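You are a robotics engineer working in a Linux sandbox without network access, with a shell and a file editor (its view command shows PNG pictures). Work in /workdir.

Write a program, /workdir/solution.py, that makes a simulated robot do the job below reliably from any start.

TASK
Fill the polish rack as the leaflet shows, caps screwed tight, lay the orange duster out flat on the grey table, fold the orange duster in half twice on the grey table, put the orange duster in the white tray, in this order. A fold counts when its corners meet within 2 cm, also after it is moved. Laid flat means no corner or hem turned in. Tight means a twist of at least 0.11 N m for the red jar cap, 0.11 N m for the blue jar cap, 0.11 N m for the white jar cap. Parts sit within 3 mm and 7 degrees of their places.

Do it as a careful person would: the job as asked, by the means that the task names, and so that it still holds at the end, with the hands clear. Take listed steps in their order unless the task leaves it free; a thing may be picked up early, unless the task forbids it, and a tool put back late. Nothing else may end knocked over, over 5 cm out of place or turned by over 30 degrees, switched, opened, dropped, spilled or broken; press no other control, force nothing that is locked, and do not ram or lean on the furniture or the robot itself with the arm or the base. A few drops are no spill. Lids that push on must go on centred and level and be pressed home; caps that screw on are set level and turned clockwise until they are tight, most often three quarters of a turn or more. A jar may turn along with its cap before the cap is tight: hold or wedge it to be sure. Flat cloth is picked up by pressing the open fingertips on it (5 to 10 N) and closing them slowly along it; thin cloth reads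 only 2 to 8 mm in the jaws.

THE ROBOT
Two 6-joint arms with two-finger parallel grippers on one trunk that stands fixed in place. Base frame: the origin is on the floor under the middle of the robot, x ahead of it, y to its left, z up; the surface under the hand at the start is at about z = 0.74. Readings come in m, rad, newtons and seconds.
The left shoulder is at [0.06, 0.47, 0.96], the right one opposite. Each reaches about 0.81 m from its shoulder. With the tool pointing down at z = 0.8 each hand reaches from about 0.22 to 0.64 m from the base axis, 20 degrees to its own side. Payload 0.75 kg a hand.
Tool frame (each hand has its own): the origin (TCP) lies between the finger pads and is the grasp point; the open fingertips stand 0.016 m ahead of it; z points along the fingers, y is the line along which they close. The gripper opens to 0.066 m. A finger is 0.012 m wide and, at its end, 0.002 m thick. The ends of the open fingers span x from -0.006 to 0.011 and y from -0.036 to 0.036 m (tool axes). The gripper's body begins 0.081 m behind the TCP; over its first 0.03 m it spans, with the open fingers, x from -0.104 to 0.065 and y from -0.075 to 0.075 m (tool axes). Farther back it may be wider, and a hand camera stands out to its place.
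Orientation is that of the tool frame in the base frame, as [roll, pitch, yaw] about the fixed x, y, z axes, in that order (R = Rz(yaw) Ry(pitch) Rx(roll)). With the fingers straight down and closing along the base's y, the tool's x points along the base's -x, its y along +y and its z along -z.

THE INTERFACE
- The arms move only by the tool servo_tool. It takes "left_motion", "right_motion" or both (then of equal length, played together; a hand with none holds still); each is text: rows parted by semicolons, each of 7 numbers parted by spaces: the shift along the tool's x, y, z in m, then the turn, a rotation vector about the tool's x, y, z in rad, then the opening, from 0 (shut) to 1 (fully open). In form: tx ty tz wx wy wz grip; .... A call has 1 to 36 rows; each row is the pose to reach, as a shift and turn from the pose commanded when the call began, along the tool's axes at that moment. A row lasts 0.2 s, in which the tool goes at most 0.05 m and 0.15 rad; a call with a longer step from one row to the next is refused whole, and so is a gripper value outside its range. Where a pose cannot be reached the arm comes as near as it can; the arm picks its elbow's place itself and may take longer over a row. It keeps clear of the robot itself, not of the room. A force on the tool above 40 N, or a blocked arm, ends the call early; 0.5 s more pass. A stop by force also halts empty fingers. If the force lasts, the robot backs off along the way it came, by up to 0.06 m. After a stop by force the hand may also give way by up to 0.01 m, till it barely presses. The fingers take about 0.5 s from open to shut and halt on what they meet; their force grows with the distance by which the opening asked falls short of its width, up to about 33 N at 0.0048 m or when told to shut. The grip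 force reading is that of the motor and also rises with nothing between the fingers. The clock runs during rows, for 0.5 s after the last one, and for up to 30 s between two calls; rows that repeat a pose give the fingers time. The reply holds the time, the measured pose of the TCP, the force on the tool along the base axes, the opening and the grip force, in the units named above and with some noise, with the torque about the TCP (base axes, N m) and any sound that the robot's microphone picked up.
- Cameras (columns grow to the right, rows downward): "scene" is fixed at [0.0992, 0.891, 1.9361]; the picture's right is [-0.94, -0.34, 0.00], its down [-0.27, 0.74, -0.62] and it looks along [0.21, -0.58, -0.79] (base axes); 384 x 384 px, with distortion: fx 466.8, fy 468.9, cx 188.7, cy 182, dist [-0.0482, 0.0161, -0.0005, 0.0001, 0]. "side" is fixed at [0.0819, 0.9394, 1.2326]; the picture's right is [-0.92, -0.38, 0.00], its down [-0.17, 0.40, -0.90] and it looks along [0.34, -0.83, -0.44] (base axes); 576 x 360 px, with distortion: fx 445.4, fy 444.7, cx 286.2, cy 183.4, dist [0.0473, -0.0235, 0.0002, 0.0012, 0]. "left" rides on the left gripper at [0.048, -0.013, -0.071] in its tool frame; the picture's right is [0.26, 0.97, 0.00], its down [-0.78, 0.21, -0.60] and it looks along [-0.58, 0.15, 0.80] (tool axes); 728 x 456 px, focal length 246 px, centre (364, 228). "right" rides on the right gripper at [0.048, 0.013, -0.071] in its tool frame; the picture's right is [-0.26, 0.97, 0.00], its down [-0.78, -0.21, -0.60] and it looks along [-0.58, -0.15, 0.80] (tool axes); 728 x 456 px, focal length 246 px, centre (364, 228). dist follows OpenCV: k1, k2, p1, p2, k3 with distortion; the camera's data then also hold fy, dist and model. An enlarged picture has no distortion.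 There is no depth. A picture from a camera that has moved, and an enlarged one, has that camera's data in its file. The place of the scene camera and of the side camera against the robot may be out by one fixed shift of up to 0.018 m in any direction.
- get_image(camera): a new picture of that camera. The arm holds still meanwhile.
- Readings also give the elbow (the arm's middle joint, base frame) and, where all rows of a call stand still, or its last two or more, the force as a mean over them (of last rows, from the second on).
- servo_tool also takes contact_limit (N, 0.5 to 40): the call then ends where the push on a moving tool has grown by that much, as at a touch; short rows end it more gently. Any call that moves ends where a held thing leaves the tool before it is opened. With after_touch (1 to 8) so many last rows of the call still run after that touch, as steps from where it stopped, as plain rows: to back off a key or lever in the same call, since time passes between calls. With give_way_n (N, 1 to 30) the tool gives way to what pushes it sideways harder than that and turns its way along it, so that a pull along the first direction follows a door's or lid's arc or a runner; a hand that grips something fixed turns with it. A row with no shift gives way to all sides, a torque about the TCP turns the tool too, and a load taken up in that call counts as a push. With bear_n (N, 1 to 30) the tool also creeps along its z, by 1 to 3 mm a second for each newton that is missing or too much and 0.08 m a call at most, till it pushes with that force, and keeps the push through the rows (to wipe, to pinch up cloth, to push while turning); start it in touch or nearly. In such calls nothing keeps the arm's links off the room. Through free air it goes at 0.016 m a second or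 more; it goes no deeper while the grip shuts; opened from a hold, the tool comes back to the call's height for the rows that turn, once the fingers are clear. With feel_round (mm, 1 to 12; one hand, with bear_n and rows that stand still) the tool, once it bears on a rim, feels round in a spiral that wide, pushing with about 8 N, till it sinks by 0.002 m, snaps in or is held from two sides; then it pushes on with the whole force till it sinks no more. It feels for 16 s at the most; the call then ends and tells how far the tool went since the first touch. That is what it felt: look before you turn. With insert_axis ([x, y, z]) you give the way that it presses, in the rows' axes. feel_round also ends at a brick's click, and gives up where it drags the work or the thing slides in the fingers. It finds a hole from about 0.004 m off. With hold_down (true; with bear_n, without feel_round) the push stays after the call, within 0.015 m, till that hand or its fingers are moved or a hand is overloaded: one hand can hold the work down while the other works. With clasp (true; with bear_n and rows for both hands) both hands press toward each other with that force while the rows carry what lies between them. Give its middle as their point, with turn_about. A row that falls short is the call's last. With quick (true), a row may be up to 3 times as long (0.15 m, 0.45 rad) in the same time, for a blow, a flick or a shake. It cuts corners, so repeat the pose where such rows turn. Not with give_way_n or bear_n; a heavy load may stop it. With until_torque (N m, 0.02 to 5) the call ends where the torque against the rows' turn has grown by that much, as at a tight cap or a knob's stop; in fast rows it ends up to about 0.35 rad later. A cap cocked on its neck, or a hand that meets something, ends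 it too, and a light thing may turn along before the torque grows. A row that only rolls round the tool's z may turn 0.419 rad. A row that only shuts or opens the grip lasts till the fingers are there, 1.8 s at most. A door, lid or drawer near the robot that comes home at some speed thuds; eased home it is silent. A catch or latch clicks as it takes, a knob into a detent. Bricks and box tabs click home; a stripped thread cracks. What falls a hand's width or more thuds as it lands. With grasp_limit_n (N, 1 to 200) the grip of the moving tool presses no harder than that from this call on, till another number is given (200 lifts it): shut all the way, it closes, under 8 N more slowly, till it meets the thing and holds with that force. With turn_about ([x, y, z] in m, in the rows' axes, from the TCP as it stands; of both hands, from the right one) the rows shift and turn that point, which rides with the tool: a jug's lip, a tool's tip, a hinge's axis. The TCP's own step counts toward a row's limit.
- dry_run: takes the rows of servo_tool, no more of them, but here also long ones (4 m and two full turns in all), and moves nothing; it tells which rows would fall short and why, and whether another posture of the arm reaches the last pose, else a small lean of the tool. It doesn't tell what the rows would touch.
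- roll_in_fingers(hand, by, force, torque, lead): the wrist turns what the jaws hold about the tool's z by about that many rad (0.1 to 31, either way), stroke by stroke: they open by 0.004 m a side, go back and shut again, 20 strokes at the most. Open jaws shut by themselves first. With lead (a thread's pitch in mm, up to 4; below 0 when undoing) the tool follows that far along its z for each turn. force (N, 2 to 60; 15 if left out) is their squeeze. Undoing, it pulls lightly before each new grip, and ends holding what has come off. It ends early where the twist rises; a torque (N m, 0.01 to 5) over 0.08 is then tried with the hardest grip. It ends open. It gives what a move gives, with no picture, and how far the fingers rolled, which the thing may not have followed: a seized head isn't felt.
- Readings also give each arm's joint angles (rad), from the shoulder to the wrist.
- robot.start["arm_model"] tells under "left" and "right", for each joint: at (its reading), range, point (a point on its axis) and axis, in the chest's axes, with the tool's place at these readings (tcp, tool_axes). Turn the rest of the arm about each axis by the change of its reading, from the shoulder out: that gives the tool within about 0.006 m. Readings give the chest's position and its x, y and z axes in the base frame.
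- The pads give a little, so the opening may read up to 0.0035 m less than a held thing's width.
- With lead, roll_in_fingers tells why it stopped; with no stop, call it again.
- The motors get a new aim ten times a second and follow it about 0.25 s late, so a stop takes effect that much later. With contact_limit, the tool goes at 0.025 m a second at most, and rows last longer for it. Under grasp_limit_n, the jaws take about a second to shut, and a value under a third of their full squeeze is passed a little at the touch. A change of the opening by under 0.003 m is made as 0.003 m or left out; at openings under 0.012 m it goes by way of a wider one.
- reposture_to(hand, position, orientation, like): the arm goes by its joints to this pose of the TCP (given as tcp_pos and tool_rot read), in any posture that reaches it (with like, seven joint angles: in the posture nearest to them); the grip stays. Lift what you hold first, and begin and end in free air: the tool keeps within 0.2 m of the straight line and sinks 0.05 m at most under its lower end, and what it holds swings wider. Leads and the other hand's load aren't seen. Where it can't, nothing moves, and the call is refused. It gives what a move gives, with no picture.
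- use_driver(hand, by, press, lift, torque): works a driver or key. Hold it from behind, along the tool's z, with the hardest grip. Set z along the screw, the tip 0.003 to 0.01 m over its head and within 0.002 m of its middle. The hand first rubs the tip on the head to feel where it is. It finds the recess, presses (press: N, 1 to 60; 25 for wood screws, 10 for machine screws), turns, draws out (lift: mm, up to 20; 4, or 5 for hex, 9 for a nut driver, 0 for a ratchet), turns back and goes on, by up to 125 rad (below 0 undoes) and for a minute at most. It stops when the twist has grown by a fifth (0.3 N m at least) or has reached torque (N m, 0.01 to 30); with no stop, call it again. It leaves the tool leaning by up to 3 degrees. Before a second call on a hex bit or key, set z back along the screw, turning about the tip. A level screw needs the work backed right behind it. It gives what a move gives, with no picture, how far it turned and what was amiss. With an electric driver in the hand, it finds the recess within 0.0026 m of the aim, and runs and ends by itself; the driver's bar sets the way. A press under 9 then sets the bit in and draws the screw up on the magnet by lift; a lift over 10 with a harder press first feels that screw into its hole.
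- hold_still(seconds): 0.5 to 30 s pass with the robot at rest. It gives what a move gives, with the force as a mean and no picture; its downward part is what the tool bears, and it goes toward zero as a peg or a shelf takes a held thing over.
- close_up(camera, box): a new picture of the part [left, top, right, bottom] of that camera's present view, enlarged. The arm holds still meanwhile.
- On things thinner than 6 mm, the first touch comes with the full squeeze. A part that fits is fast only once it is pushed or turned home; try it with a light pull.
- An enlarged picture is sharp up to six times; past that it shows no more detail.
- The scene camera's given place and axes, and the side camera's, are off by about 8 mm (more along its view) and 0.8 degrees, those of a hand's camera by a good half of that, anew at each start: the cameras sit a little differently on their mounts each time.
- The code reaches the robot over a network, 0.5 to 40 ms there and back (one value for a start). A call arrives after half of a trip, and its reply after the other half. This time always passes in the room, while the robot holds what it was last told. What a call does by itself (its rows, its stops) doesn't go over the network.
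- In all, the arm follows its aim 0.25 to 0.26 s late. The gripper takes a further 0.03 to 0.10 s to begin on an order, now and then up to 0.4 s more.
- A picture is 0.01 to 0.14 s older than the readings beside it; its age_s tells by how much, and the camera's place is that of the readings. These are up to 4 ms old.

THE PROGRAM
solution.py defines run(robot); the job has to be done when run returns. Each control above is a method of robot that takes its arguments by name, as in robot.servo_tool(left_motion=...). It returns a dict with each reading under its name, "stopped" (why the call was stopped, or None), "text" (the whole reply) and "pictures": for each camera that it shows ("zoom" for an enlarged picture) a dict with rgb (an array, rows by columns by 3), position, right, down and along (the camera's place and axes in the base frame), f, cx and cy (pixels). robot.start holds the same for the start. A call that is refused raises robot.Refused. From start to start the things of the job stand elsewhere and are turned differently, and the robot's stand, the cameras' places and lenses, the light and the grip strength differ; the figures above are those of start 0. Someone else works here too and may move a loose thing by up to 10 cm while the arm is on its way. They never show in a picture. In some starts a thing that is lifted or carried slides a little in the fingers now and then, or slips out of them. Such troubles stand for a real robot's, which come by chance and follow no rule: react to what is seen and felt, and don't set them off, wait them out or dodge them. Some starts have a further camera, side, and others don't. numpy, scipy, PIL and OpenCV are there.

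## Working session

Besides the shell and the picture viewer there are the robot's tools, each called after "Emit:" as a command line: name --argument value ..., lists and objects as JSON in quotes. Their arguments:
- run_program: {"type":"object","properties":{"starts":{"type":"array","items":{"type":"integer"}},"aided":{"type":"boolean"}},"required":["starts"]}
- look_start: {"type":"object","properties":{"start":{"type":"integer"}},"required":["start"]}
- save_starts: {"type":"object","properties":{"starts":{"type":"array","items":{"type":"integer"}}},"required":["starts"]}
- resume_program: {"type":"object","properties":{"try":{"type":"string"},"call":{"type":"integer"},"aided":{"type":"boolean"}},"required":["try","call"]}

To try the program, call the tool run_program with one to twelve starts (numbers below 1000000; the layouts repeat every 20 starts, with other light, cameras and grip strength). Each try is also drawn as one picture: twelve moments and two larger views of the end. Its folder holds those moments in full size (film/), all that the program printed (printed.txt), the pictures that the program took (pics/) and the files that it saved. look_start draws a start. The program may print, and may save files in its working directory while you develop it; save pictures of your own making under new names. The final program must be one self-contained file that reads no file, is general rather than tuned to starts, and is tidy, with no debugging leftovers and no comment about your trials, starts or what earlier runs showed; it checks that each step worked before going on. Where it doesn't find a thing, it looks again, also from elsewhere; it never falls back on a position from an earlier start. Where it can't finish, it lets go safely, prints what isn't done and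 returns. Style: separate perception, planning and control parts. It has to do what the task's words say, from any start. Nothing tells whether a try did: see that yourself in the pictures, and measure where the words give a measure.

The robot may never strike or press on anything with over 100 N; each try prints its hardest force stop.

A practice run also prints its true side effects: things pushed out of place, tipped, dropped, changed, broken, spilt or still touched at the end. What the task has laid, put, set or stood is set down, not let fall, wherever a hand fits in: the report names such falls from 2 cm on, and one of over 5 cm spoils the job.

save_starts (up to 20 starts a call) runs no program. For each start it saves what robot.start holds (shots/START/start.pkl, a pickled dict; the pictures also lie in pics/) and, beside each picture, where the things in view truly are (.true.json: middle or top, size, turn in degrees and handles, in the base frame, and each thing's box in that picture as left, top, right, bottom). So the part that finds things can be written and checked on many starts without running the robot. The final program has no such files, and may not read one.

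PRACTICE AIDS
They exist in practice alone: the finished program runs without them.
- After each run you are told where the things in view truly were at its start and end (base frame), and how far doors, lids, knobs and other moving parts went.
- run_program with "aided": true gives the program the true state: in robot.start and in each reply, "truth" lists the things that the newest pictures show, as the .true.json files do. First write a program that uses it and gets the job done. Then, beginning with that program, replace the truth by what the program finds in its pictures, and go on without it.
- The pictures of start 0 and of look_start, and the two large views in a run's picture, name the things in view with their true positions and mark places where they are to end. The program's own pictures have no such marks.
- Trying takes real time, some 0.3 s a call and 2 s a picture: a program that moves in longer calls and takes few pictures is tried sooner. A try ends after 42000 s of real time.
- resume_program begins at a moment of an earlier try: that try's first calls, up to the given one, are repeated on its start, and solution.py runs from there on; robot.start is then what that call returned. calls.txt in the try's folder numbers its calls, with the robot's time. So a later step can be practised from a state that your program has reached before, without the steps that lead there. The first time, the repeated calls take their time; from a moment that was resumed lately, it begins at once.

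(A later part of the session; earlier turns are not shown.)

```bash
cd /workdir && cat src/e_parts.py src/i_grips.py
```

```text
# ======================================================================================
# Perception: jars, caps and blocks
# ======================================================================================

@dataclass
class Form:
    """A part's model, which stands on the origin, and how it may be held."""
    shape: Shape
    size: tuple
    turns: int
    shoulder: float
    bite: float

    @property
    def points(self):
        return np.vstack(self.shape.solids)


JAR = Form(Shape([rounded_box(0.034, 0.034, 0.0417, 0.0034), np.vstack([ring(0.0115, 0.0417), ring(0.0105, 0.053)])],
                 [ring(0.0105, 0.053)]), (0.034, 0.034, 0.053), turns=4, shoulder=0.0417, bite=0.019)
CAP = Form(Shape([np.vstack([ring(0.0154, 0), ring(0.0154, 0.0102), ring(0.0151, 0.0133), ring(0.0128, 0.015)])],
                 [ring(0.0151, 0.0133)], 0.0015), (0.031, 0.031, 0.015), turns=24, shoulder=0.015, bite=0.011)
BLOCK = Form(Shape([rounded_box(0.046, 0.0174, 0.056, 0.002)], [rectangle(0, 0, 0.0457, 0.0163, 0.0555)]),
             (0.046, 0.018, 0.056), turns=2, shoulder=0.056, bite=0.02)
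# How far a cap reaches down over the jar's neck when it is set on, and when it is tight.
CAP_SET, CAP_TIGHT = 0.006, 0.0105
THREAD_LEAD = 0.0033 / (2 * np.pi)


@dataclass(eq=False)
class Part:
    """One of the things that go into the rack; its tint is given as a middle and a spread."""
    name: str
    form: Form
    pocket: str
    tint: tuple
    spread: tuple
    frame: np.ndarray = None


def leaflet_parts():
    """The parts in the order in which the leaflet puts them in."""
    return [Part("coarse jar", JAR, "coarse", (0.33, -0.09, -0.1), (0.09, 0.06, 0.35)),
            Part("fine jar", JAR, "fine", (-0.12, 0.13, 0.05), (0.06, 0.06, 0.3)),
            Part("finish jar", JAR, "finish", (0.03, -0.1, 0.12), (0.04, 0.045, 0.3)),
            Part("red cap", CAP, "coarse", (0.95, -0.09, -0.6), (0.2, 0.1, 0.45)),
            Part("blue cap", CAP, "fine", (-0.31, 0.56, -0.55), (0.12, 0.12, 0.4)),
            Part("white cap", CAP, "finish", (0.02, -0.035, 0.22), (0.04, 0.04, 0.2)),
            Part("rough block", BLOCK, "rough", (-0.57, -0.53, -0.5), (0.12, 0.12, 0.45)),
            Part("smooth block", BLOCK, "smooth", (0.18, -1.08, -0.25), (0.12, 0.2, 0.45))]


def top_candidates(views, part, place, reach, taken):
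    """Places at which the views show a patch of the part's colour at the height of its top, likeliest first."""
    chart = Chart(place - reach - 0.03, place + reach + 0.03, MAT + part.form.size[2] - 0.002, 0.002)
    votes, voters = 0.0, 0.6
    for view in views:
        seen = view.sees(chart.points)
        votes += seen * np.exp(-0.5 * norm((view.tints(chart.points) - part.tint) / part.spread) ** 2)
        voters += seen
    share = ((votes / voters) ** 1.5).astype(np.float32)
    score = cv2.GaussianBlur(share, (0, 0), 3) - 0.7 * cv2.GaussianBlur(share, (0, 0), 9)
    for outline in taken:
        cv2.fillConvexPoly(score, cv2.convexHull(chart.cells(outline).astype(np.int32)), 0)
    peaks = (score == cv2.dilate(score, np.ones((13, 13)))) & (score > max(0.015, 0.3 * score.max()))
    return chart.points[peaks][np.argsort(-score[peaks])[:3]]


def resting_poses(form, place):
    """Ways to stand at a place: upright on the mat or the table, or tipped as on the mat's edge."""
    yaws = [0] if form is CAP else np.arange(0, 2 * np.pi / form.turns - 0.01, np.radians(11.25))
    tilts = [(MAT, np.zeros(3)), (TABLE, np.zeros(3))]
    tilts += [(TABLE, slope * heading(angle)) for slope in ((0.22, 0.38) if form is CAP else (0.24,))
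              for angle in np.radians(np.arange(0, 360, 45))]
    poses = []
    for yaw, (ground, tilt) in itertools.product(yaws, tilts):
        turn = rot(tilt) @ rot(yaw * Z)
        lowest = (form.shape.solids[0] @ turn[2]).min()
        poses.append(pose(turn, at_height(place - turn[:, 2] * form.size[2], ground - lowest)))
    return poses


def best_pose(views, form, guesses, like=np.eye(4), tilt=0.3):
    """Slides the guessed poses about over the pictures' edges, then fits the most promising ones."""
    shifts = Chart((-0.014, -0.014), (0.015, 0.015), 0, 0.002).points.reshape(-1, 1, 3)
    support = np.zeros((len(guesses), len(shifts)))
    for view in views:
        blur = max(1.0, 0.001 * view.focal / norm(guesses[0][:3, 3] - view.eye))
        field = line_field(view.rgb / view.white(), blur) * view.clear[..., None]
        for k, guess in enumerate(guesses):
            points, directions = form.shape.edges(apply(inv(guess), view.eye))
            ends = view.project(apply(guess, [points, points + 1e-3 * directions]))
            found = pixels(field, view.project(apply(guess, points) + shifts))
            support[k] += (found * line_vectors(ends[1] - ends[0])).sum(axis=2).mean(axis=1)
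    starts = [shifted(guesses[k], shifts[np.argmax(support[k]), 0]) for k in np.argsort(-support.max(axis=1))[:5]]
    best = max((fit_shape(views, form.shape, start, (0.004, 0.003, 0.002, 0.0015), (0.02, 0.02, 0.02, tilt, tilt, 0.3))
                for start in starts), key=lambda fit: fit.merit)
    best.frame = turned_like(form, best.frame, like)
    return best


def turned_like(form, frame, like):
    """Of all the poses in which the part looks the same, the one that is nearest to `like`."""
    spin = bearing(frame[:3, :3].T @ like[:3, 0])
    return frame @ pose(rot((spin if form is CAP else spin - wrap(spin, 2 * np.pi / form.turns)) * Z))


def fit_in_hand(view, form, expected):
    """The pose of a held part, which may have slid or swivelled between the jaws."""
    jaw_axis = np.abs(view.tool[:3, 1] @ expected[:3, :3])
    slack = (0.01,) * 3 + ((0.1,) * 3 if form is CAP else tuple(0.004 + 0.2 * jaw_axis ** 2))
    pads, fits = view.tool @ pose(position=0.01 * Z), []
    for swivel, slide in itertools.product((0, -0.17, 0.17, -0.38, 0.38, -0.65, 0.65), (0, 0.005, -0.005)):
        start = pads @ nudge([0, 0, slide, 0, swivel, 0]) @ inv(pads) @ expected
        fits.append(fit_shape([view], form.shape, start, (0.004, 0.0025, 0.0015, 0.001), slack))
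        if fits[-1].matched > 0.8:
            break
    best = max(fits, key=lambda fit: fit.matched - 8 * norm(fit.frame[:3, 3] - expected[:3, 3]))
    best.frame = turned_like(form, best.frame, expected)
    return best


def fit_in_seat(view, part, seat):
    """The pose of a part that stands in or just over its seat, or None if the view shows no such part."""
    starts = [shifted(seat, rise * Z) for rise in (0, 0.005, 0.01)]
    floor = seat[2, 3] - 1 if part.form is CAP else seat[2, 3] + RACK_TOP - RACK_FLOOR + 0.002
    best = max((fit_shape([view], part.form.shape, start, (0.003, 0.002, 0.0012), (0.003, 0.003, 0.02, 0.05, 0.05, 0.1), floor)
                for start in starts), key=lambda fit: fit.merit)
    if best.matched < 0.62 or best.visible < 0.3 or norm((inv(seat) @ best.frame)[:2, 3]) > 0.004:
        return None
    return best.frame


def rests_on_table(form, frame):
    lowest = apply(frame, form.points)[:, 2].min()
    return TABLE - 0.009 < lowest < MAT + 0.009


def find_part(views, part, place, reach, taken):
    """The pose of a loose part within reach of a place and outside the outlines that are taken, or None."""
    fits = [best_pose(views, part.form, resting_poses(part.form, top))
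            for top in top_candidates(views, part, place, reach, taken)]
    fits = [fit for fit in fits if fit.visible > 0.4 and fit.matched > 0.4 and rests_on_table(part.form, fit.frame)]
    if not fits:
        return None
    frame = max(fits, key=lambda fit: fit.merit).frame
    if angle_between(frame[:3, 2], Z) < 0.11:
        upright = turning(frame[:3, 2], Z) @ frame[:3, :3]
        return pose(upright, apply(frame, part.form.size[2] * Z) - part.form.size[2] * Z)
    return frame


def solid_boxes(form, frame):
    """Boxes that stand on the part's frame and together enclose it."""
    return [(frame, (*np.ptp(solid[:, :2], axis=0), solid[:, 2].max())) for solid in form.shape.solids]


PAD = np.array([0.002, 0.0, FINGERTIP])
PALM = np.array(list(itertools.product(np.linspace(-0.104, 0.065, 9), np.linspace(-0.075, 0.075, 7), [-0.081])))


def hand_points(opening):
    """Points all over the fingers and the underside of the gripper's body."""
    depths = np.r_[FINGERTIP, np.arange(0.012, -0.06, -0.006)]
    halves, thicknesses = (np.interp(-depths, -FINGER[:, 0], FINGER[:, k]) for k in (1, 2))
    fingers = [[PAD[0] + x * half, side * (opening / 2 + y * thick), z] for z, half, thick in zip(depths, halves, thicknesses)
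               for x in (-1, 0, 1) for y in (0, 0.5, 1) for side in (-1, 1)]
    return np.vstack([fingers, PALM])


def clearance(points, boxes):
    """The least distance from the points to any of the (frame, size) boxes, which stand on their frames."""
    gaps = [norm(np.maximum(np.abs(apply(inv(frame), points) - size[2] / 2 * Z) - np.divide(size, 2), 0)).min(axis=-1, initial=1.0)
            for frame, size in boxes]
    return np.min(gaps, axis=0, initial=1.0)


@dataclass
class Grip:
    """A way to hold a part: the tool's pose in the part's frame, the width held and the jaws' opening beforehand."""
    tool: np.ndarray
    width: float
    opening: float


def grips_on(form):
    """The ways to take a part by its sides, each with a cost."""
    quarters = max(4, form.turns)
    for k, lean, play in itertools.product(range(quarters), (0, -0.2, 0.2, -0.4, 0.4), (0.012, 0.007)):
        turn = downward(2 * np.pi * k / quarters, lean)
        width = form.size[1 - k % 2]
        pinched = (form.shoulder - form.bite / 2) * Z
        pad = FINGERTIP * Z if form is CAP else PAD
        tool = pose(turn, pinched - turn @ (pad - (form.bite / 2 - 0.004 * abs(lean)) * Z))
        yield abs(lean) + 30 * (0.012 - play) + 2 * (width > 0.04), Grip(tool, width, width + play)


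def squared_in_jaws(held, grip):
    """A part's pose in the tool's frame once the flat jaws have centred it and turned it square."""
    middle = apply(grip.tool, PAD - 0.008 * Z)
    turn = turning(held[:3, :3] @ grip.tool[:3, 1], Y) @ held[:3, :3]
    return pose(turn, apply(held, middle) * [1, 0, 1] - turn @ middle)


def nearest_reachable(arm, frame):
    """The pose itself, or else the same with the fingers leaned outward as little as will do."""
    for lean in np.arange(0, 1.0, 0.04):
        turn = rot(lean * heading(arm.bearing_to(frame[:3, 3]) - np.pi / 2)) @ frame[:3, :3]
        leaned = pose(turn, apply(frame, PAD) - turn @ PAD)
        if arm.reaches(leaned, 0.01):
            return leaned
    raise Setback(f"the {arm.side} hand cannot reach {np.round(frame[:3, 3], 2)}")


def posture_cost(arm, frame):
    """Grows toward the end of the arm's reach and of the wrist's roll; endless where the pose is out of reach."""
    if not (arm.reaches(frame, 0.03) and arm.reaches(shifted(frame, 0.05 * Z), -0.02)):
        return np.inf
    joints = arm.solve(frame)
    return 0.08 * joints[5] ** 2 + 2 * max(0, arm.low[2] + 0.35 - joints[2])


def crowding(tool, opening, boxes):
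    """Grows as the hand comes near any of the boxes; endless where it would touch."""
    gap = clearance(apply(tool, hand_points(opening)), boxes)
    return np.inf if gap < 0.0015 else 80 * max(0, 0.007 - gap)


def choose_turn(arm, form, seat, grip, roll, boxes):
    """The cost and pose of the best among the turns in which a held part fits its seat.

    Jaws that close across the rack are preferred, since a jar that catches on a rim then cannot swivel in them.
    """
    options = []
    for k in range(form.turns):
        turned = seat @ pose(rot(2 * np.pi * k / form.turns * Z))
        tool = turned @ grip.tool
        along = abs(tool[:3, 1] @ seat[:3, 1]) if form is JAR else 0.0
        options.append((posture_cost(arm, tool) + 0.1 * abs(arm.solve(tool)[5] - roll) + 0.7 * along, turned))
    options.sort(key=lambda option: option[0])
    return min(((cost + 0.5 * crowding(turned @ grip.tool, grip.width + 0.006, boxes), turned) for cost, turned in options[:4]),
               key=lambda option: option[0])


def choose_grip(arm, part, seat, boxes):
    """The best grip for taking a part and setting it into its seat."""
    best = (np.inf, None)
    for cost, grip in sorted(grips_on(part.form), key=lambda option: option[0]):
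        taking = part.frame @ grip.tool
        cost += posture_cost(arm, taking) + 6 * abs(taking[2, 1]) * (part.form is CAP)
        if cost < best[0]:
            cost += crowding(taking, grip.opening, boxes)
        if cost < best[0]:
            cost += choose_turn(arm, part.form, seat, grip, arm.solve(taking)[5], boxes)[0]
            best = min(best, (cost, grip), key=lambda option: option[0])
    if best[1] is None:
        raise Setback(f"there is no way to take the {part.name}")
    return best[1]


def lowest_crossing(arm, goal, load, boxes):
    """The lowest level way over to a goal on which the hand and its load (points in the tool's frame) keep clear."""
    here, ways = arm.tool, []
    points = np.vstack([load, hand_points(arm.opening)])
    across = np.cross(Z, goal[:3, 3] - here[:3, 3])
    for swerve in (0, -0.25, 0.25, -0.5, 0.5):
        middle = shifted(arm.true_tool(arm.route([goal], 2)[0], arm.errors), swerve * across)
        tools = [arm.true_tool(joints, arm.errors) for joints in arm.route([middle, goal], 16)]
        swept = np.vstack([apply(pose(tool[:3, :3], tool[:3, 3] * [1, 1, 0]), points) for tool in [here, *tools]])
        for z in np.arange(max(here[2, 3], goal[2, 3]), TABLE + 0.2, 0.005):
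            if clearance(swept[swept[:, 2] + z < TABLE + 0.09] + z * Z, boxes) > 0.011:
                break
        way = [pose(frame[:3, :3], at_height(frame[:3, 3], z)) for frame in (here, middle, goal)]
        if all(arm.reaches(frame, -0.02) for frame in way):
            ways.append((z + 0.02 * abs(swerve), way))
    if not ways:
        raise Setback("there is no clear way to the rack")
    return min(ways, key=lambda option: option[0])[1]
```

```bash
cd /workdir && cat src/c_views.py; cat dev/h1.py; cat dev/mont.py; cat runs/127_start658/printed.txt | head -30
```

```text
# ======================================================================================
# Perception: pictures and edges
# ======================================================================================

PICTURE = np.array([728, 456])
FOCAL = 246.0
FAINTEST_EDGE = 2.5
# Cross-sections of a finger, from its tip back: tool z, half width, thickness.
FINGER = np.array([[17, 6.5, 3], [-22, 12, 24], [-30, 13, 35], [-40, 14, 42], [-56, 16, 42]]) / 1000


def camera_pose(picture):
    axes = np.column_stack([picture["right"], picture["down"], picture["along"]])
    return pose(Rotation.from_matrix(axes).as_matrix(), picture["position"])


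def zoom_box(camera, points, margin):
    """The part of a hand camera's view that holds the points, with a margin round them."""
    local = apply(inv(camera), np.atleast_2d(points))
    depth = np.maximum(local[:, 2:], 0.02)
    where, spread = FOCAL * local[:, :2] / depth, FOCAL * margin * norm(local)[:, None] / depth ** 2
    low, high = (where - spread).min(axis=0), (where + spread).max(axis=0)
    half = np.clip(np.max((high - low) / PICTURE), 1 / 6, 1) * PICTURE / 2
    middle = np.clip((PICTURE + low + high) / 2, half, PICTURE - half)
    return [int(round(value)) for value in (*(middle - half), *(middle + half))]


def pixels(image, where):
    """Interpolates an image at an array of (column, row) places."""
    flat = (where.reshape(-1, 2) - 0.5).astype(np.float32)
    count = len(flat)
    grid = np.resize(flat, (-(-count // 1024), 1024, 2))
    values = cv2.remap(image, grid, None, cv2.INTER_LINEAR, borderMode=cv2.BORDER_CONSTANT)
    return values.reshape(-1, *image.shape[2:])[:count].reshape(*where.shape[:-1], *image.shape[2:])


def pinhole(camera, points, focal=FOCAL, centre=PICTURE / 2):
    local = apply(inv(camera), points)
    return local[..., :2] / np.maximum(local[..., 2:], 1e-3) * focal + centre


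def clear_of_fingers(mount, opening, focal=FOCAL, centre=PICTURE / 2):
    """A mask of the pixels that the fingers leave clear."""
    clear = np.zeros(PICTURE[::-1], np.uint8)
    clear[2:-2, 2:-2] = 1
    for side in (-1, 1):
        sections = [[[x, side * (opening / 2 + y), z] for x in (-half, half) for y in (-0.0007, thick)]
                    for z, half, thick in FINGER]
        sections.append([[x, side * (opening / 2 + y), -0.06] for x in (0.02, 0.03) for y in (0, 0.05)])
        for a, b in zip(sections, sections[1:]):
            corners = np.clip(pinhole(mount, a + b, focal, centre), -2e4, 2e4)
            cv2.fillConvexPoly(clear, cv2.convexHull(corners.astype(np.int32)), 0)
    return clear


def line_field(colours, blur):
    """How clearly each pixel lies on an edge, as a vector at twice the angle of the edge's normal."""
    shades = np.log(cv2.GaussianBlur(colours, (0, 0), blur / 2) + 0.08).astype(np.float32)
    slopes = (cv2.Sobel(shades, -1, 1, 0) + 1j * cv2.Sobel(shades, -1, 0, 1)) * blur
    lines = (slopes ** 2).mean(axis=2) / ((np.abs(slopes) ** 2).mean(axis=2) + 0.3)
    return cv2.GaussianBlur(np.dstack([lines.real, lines.imag]).astype(np.float32), (0, 0), blur)


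def line_vectors(tangents):
    """What line_field holds at edges that run in these directions."""
    angles = 2 * bearing(tangents.T) + np.pi
    return np.column_stack([np.cos(angles), np.sin(angles)])


class View:
    """A hand camera's picture, with the camera's calibrated pose and the parts that the fingers leave clear."""

    def __init__(self, picture, arm):
        self.rgb = cv2.GaussianBlur(picture["rgb"].astype(np.float32), (0, 0), 0.8)
        self.focal, self.centre = picture["f"], np.array([picture["cx"], picture["cy"]])
        self.joints, self.opening = arm.joints, arm.opening
        self.aim = inv(arm.reported @ arm.mount) @ camera_pose(picture)
        self.locate(arm)

    def locate(self, arm):
        self.tool = arm.true_tool(self.joints, arm.errors)
        self.camera = self.tool @ arm.true_mount(arm.errors) @ self.aim
        self.clear = clear_of_fingers(inv(self.tool) @ self.camera, self.opening, self.focal, self.centre)

    @property
    def eye(self):
        return self.camera[:3, 3]

    def project(self, points, camera=None):
        return pinhole(self.camera if camera is None else camera, points, self.focal, self.centre)

    def hide(self, points):
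        """Marks what lies behind a thing as out of sight."""
        cv2.fillConvexPoly(self.clear, cv2.convexHull(np.clip(self.project(points), -2e4, 2e4).astype(np.int32)), 0)

    def sees(self, points, margin=0.0):
        """Which points are in sight, by a margin in radians."""
        size = 1 + 2 * round(margin * self.focal)
        return pixels(cv2.erode(self.clear, np.ones((size, size))) if margin else self.clear, self.project(points)) > 0

    def colours(self, points):
        return pixels(self.rgb, self.project(points))

    def white(self):
        """The colour of the grey table, which fills much of the view, in this picture's light."""
        colours = self.rgb[::4, ::4][self.clear[::4, ::4] > 0]
        greys = colours[np.ptp(colours, axis=1) < 0.3 * colours.max(axis=1)]
        if len(greys) < 50:
            return np.full(3, 160.0)
        light = greys.sum(axis=1)
        return np.median(greys[light > 0.75 * np.percentile(light, 90)], axis=0)

    def tints(self, points):
        """Red against green, blue against green, and brightness, as logarithms relative to the table's grey."""
        logs = np.log(self.colours(points) / self.white() + 0.02)
        return logs @ np.array([[1, -1, 0], [0, -1, 1], [1 / 3] * 3]).T

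    def edges_near(self, points, directions, span):
        """Seeks the strongest edge across each model point, up to `span` metres to either side.

        Returns the places found, the normals there and the edges' strengths (zero where hidden).
        """
        where = self.project(points)
        tangents = unit(self.project(points + 1e-4 * directions) - where)
        normals = np.column_stack([-tangents[:, 1], tangents[:, 0]])
        width = max(1.5, span * self.focal / norm(points.mean(axis=0) - self.eye))
        steps = np.arange(-width - 1, width + 1.01, 0.5)
        lines = where[:, None] + steps[:, None] * normals[:, None]
        profile = sum(pixels(self.rgb, lines + k * tangents[:, None]) for k in (-1.5, 0, 1.5)) / 3
        slope = norm(profile[:, 2:] - profile[:, :-2]) * (pixels(self.clear, lines)[:, 1:-1] > 0)
        best = np.argmax(slope[:, 1:-1] * (1 - 0.3 * (steps[2:-2] / width) ** 2), axis=1) + 1
        before, peak, after = (slope[np.arange(len(best)), best + k] for k in (-1, 0, 1))
        offset = steps[best + 1] + 0.5 * np.clip((before - after) / np.minimum(2 * (before + after - 2 * peak), -1e-6), -1, 1)
        summit = (peak >= np.maximum(before, after)) & (np.minimum(before, after) > 0)
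        return where + offset[:, None] * normals, normals, peak * summit


@dataclass
class Shape:
    """A rigid thing's model: convex solids, which show their outlines, and closed lines on its upper side."""
    solids: list
    lines: list
    spacing: float = 0.002

    def edges(self, eye):
        """Points and directions along the edges that show from this place in the model's frame."""
        turn, found = turning(Z, -eye), []

        def flat(points):
            rays = (points - eye) @ turn
            return (rays[:, :2] / rays[:, 2:]).astype(np.float32)

        hulls = [solid[cv2.convexHull(flat(solid), returnPoints=False).ravel()] for solid in self.solids]
        outlines = [(hull, hulls[:k] + hulls[k + 1:]) for k, hull in enumerate(hulls)]
        outlines += [(line, [hull for hull in hulls if hull[:, 2].max() > line[0, 2] + 0.005]) for line in self.lines]
        for outline, covers in outlines:
            points, directions = along_outline(outline, self.spacing)
            for cover in map(flat, covers):
                free = [cv2.pointPolygonTest(cover, point, False) < 0 for point in flat(points).tolist()]
                points, directions = points[free], directions[free]
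            found.append((points, directions))
        return [np.vstack(lists) for lists in zip(*found)]


@dataclass
class Fit:
    """A model's pose, with the share of its edges that is in view and the share of these that the pictures bear out."""
    frame: np.ndarray
    visible: float = 0.0
    matched: float = 0.0

    @property
    def merit(self):
        return self.matched * min(self.visible, 0.7)


def fit_shape(views, shape, frame, spans, slack=(1,) * 6, floor=0.0):
    """Draws a model onto the pictures' edges, over ever shorter spans.

    `slack` tells how far it is likely to shift and turn about its own axes. What lies below `floor` is hidden.
    """
    start = frame
    for span in spans:
        samples, total, visible = [], 0, 0
        for view in views:
            points, directions = shape.edges(apply(inv(frame), view.eye))
            exposed = apply(frame, points)[:, 2] > floor
            points, directions = points[exposed], directions[exposed]
            seen = view.sees(apply(frame, points)) if len(points) else np.zeros(0, bool)
            total, visible = total + len(points), visible + seen.sum()
            if seen.any():
                places, normals, strength = view.edges_near(apply(frame, points), directions @ frame[:3, :3].T, span)
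                good = strength > FAINTEST_EDGE
                samples.append((view, points[good], places[good], normals[good], norm(frame[:3, 3] - view.eye) / view.focal))
        if sum(len(sample[1]) for sample in samples) < 20:
            return Fit(frame)

        def misses(twist):
            moved = frame @ nudge(twist)
            stray = inv(start) @ moved
            gaps = [((view.project(apply(moved, points)) - places) * normals).sum(axis=1) * size
                    for view, points, places, normals, size in samples]
            return np.r_[np.concatenate(gaps), 0.002 * np.r_[stray[:3, 3], cv2.Rodrigues(stray[:3, :3])[0].ravel()] / slack]

        def loss(squares):
            values = np.array([np.log1p(squares), 1 / (1 + squares), -1 / (1 + squares) ** 2])
            values[:, -6:] = [squares[-6:], np.ones(6), np.zeros(6)]
            return values

        fit = least_squares(misses, np.zeros(6), loss=loss, f_scale=span / 5, x_scale=[0.01] * 3 + [0.2] * 3, max_nfev=12)
        frame = frame @ nudge(fit.x)
    sizes = np.concatenate([np.full(len(sample[1]), sample[4]) for sample in samples])
    return Fit(frame, visible / total, np.sum(np.abs(fit.fun[:-6]) < np.maximum(0.0006, 0.7 * sizes)) / visible)


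class Chart:
    """A grid on a level plane, onto which pictures are laid as if seen from above."""

    def __init__(self, low, high, z, cell):
        self.low, self.z, self.cell = np.array(low[:2], float), z, cell
        xs, ys = (np.arange(a, b, cell) for a, b in zip(low[:2], high[:2]))
        self.points = np.stack([*np.meshgrid(xs, ys), np.full((len(ys), len(xs)), z)], axis=-1)

    def place(self, cells):
        flat = self.low + np.asarray(cells, float) * self.cell
        return np.concatenate([flat, np.full_like(flat[..., :1], self.z)], axis=-1)

    def cells(self, points):
        return (np.asarray(points)[..., :2] - self.low) / self.cell


@dataclass(eq=False)
class Pattern:
    """A low, boxy thing as it looks from above: its lines, six marks, its symmetry and how much a colour is like its own."""
    name: str
    size: tuple
    shape: Shape
    marks: np.ndarray
    turns: int
    likeness: object

    def box(self, margin=0.0):
        return np.vstack([rectangle(0, 0, self.size[0] + 2 * margin, self.size[1] + 2 * margin, z) for z in (0, self.size[2])])

    def slide(self, view, screen, reach, guesses):
        """Slides each guessed pose over the picture, as both appear on the plane `screen`.

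        Returns (guess, shift) pairs, first those that best meet the picture's lines on ground of the right colour.
        """
        chart = Chart([-reach - 0.18] * 2, [reach + 0.18] * 2, 0, 0.002)
        seen = view.sees(apply(screen, chart.points))
        colours = view.colours(apply(screen, chart.points)) / view.white() + 0.03
        lines = line_field(colours, 1.2) * cv2.erode(seen.astype(np.uint8), np.ones((7, 7)))[..., None]
        layers = np.dstack([lines, self.likeness(*np.moveaxis(colours, -1, 0)) * seen]).astype(np.float32)
        eye, (edges, directions), found = apply(inv(screen), view.eye), self.shape.edges(Z), []
        for guess in guesses:
            def cells(points):
                rays = apply(inv(screen) @ guess, points) - eye
                return np.clip((eye - rays * eye[2] / rays[:, 2:])[:, :2] / chart.cell + 90.5, 0, 180)

            stencil = np.zeros((181, 181, 3), np.float32)
            for margin, weight in ((0.02, -0.04), (0.0, 0.02)):
                cv2.fillConvexPoly(stencil, cv2.convexHull(cells(self.box(margin)).astype(np.int32)), (0, 0, weight))
            columns, rows = cells(edges).astype(int).T
            stencil[rows, columns, :2] = line_vectors(cells(edges + 1e-3 * directions) - cells(edges))
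            _, score, _, where = cv2.minMaxLoc(cv2.matchTemplate(layers, stencil, cv2.TM_CCORR))
            found.append((score, guess, screen[:3, :3] @ chart.place(np.add(where, 90))))
        return [match[1:] for match in sorted(found, key=lambda match: -match[0])]

    def guesses(self, view, place, reach):
        """The likeliest poses within reach of a place on the ground, from a view that looks down on it."""
        turned = [pose(rot(yaw * Z), place) for yaw in np.radians(np.arange(-180 / self.turns, 180 / self.turns, 4))]
        return [shifted(*match) for match in self.slide(view, pose(position=place + self.size[2] * Z), reach, turned)[:3]]

    def spot(self, view, frame):
        """The pose as this view alone gives it, or None; the camera may look some degrees astray."""
        def about_eye(turn):
            return pose(turn, view.eye - turn @ view.eye)

        centre = apply(frame, self.size[2] * Z)
        sight = centre - view.eye
        guesses = [about_eye(rot(roll * unit(sight))) @ shifted(frame, farther * sight)
                   for roll in np.radians([-8, -4, 0, 4, 8]) for farther in (-0.06, 0, 0.06)]
        fits = [fit_shape([view], self.shape, about_eye(turning(sight, sight + shift)) @ guess, (0.006, 0.004, 0.003, 0.002, 0.0015))
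                for guess, shift in self.slide(view, pose(turning(Z, -sight), centre), 0.1, guesses)[:4]]
        best = max(fits, key=lambda fit: fit.merit)
        return best.frame if best.visible > 0.45 and best.matched > 0.5 and best.frame[2, 2] > 0.97 else None


"""collects in-hand views of blocks: from dev runs' v/*.pkl and from final runs' pics"""
import sys; sys.path.insert(0,'/workdir/dev')
from t80 import *
def colour(v):
    c=v.rgb[228:260,350:380].mean((0,1)); return 'rough' if c[1]>1.3*c[0] and c[1]>1.3*c[2] else 'smooth' if c[0]>2*c[2] and c[1]>2*c[2] else None
def small(v): v.rgb=v.rgb.astype(np.float16); return v
os.makedirs('/workdir/dev/hand',exist_ok=True)
for d in sorted(glob.glob('/workdir/runs/127*')):
    S=pickle.load(open('/workdir/shots/%s/start.pkl'%d[-3:],'rb')); L=Arm('left',S)
    F=sorted([f for f in glob.glob(d+'/pics/*.png') if '/000_' not in f],key=lambda f:int(os.path.basename(f).split('_')[0])); kind=[f[:-4].split('_')[-1] for f in F]
    g=RACK.guesses(view(F[0],L),[0.5,.35,MAT],.28)[0]; r=RACK.spot(view(F[1],L),g); frames={RACK:rack_pose(*r[:2,3],bearing(r[:3,0]))}; Sg=[]
    for f in F[2:12]:
        v=view(f,L); fr=RACK.spot(v,frames[RACK])
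        if fr is not None: Sg.append((v,RACK,v.project(apply(fr,RACK.marks)))); m=calibrate(L,Sg,frames,RACK)
    out=[]
    for f,k in zip(F[30:220],kind[30:]):
        if k!='zoom': continue
        L.opening=.017; v=view(f,L); c=colour(v); q=v.project(apply(v.tool,[0,0,.016]))
        if c and 750<v.focal<1100 and norm(q-PICTURE/2)<70: v.n=int(os.path.basename(f).split('_')[0]); out.append((c,v))
    hx.dump(out,'/workdir/dev/hand/%s.pkl'%os.path.basename(d)); hx.dump((L,frames[RACK]),d+'/left.pkl'); print(d[-12:],np.sort(m)[-2].round(1),[(c[0],v.n,round(v.focal)) for c,v in out],flush=True)
for d in sorted(glob.glob('/workdir/runs/126*')+glob.glob('/workdir/runs/111*')+glob.glob('/workdir/runs/100*')):
    out=[]
    for f in sorted(glob.glob(d+'/v/0[2-6]*.pkl')):
        try: v=hx.load(f)
        except Exception: continue
        if .013<v.opening<.021 and v.focal>600 and colour(v): out.append((colour(v),v))
    if out: hx.dump(out,'/workdir/dev/hand/%s.pkl'%os.path.basename(d)); print(d[-12:],[(c[0],v.n) for c,v in out],flush=True)
import sys,glob,cv2,numpy as np
run,a,b=sys.argv[1],int(sys.argv[2]),int(sys.argv[3])
fs=[f for f in sorted(glob.glob('/workdir/runs/%s*/pics/*.png'%run),key=lambda f:int(f.split('/')[-1].split('_')[0])) if a<=int(f.split('/')[-1].split('_')[0])<=b]
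print(len(fs)); ims=[]
for f in fs[:24]:
    im=cv2.resize(cv2.imread(f),(420,263),interpolation=cv2.INTER_AREA); cv2.putText(im,f.split('/')[-1][:-4],(4,16),0,.55,(0,255,255),2); ims.append(im)
while len(ims)%4: ims.append(ims[0]*0)
cv2.imwrite('/workdir/view/m.png',np.vstack([np.hstack(ims[i:i+4]) for i in range(0,len(ims),4)]))
Trying again, as there is no way to take the white cap.
Trying again, as the rough block sits askew in the fingers.
Trying again, as the rough block was not found.
Trying again, as the rough block was not found.
Trying again, as the rough block was not found.
Trying again, as the rough block was not found.
Trying again, as the rough block was not found.
Stopping, as the rough block would not go into its place.
Not done: the rough block is not in the rack; the smooth block is not in the rack; the duster is not folded and put away.
```

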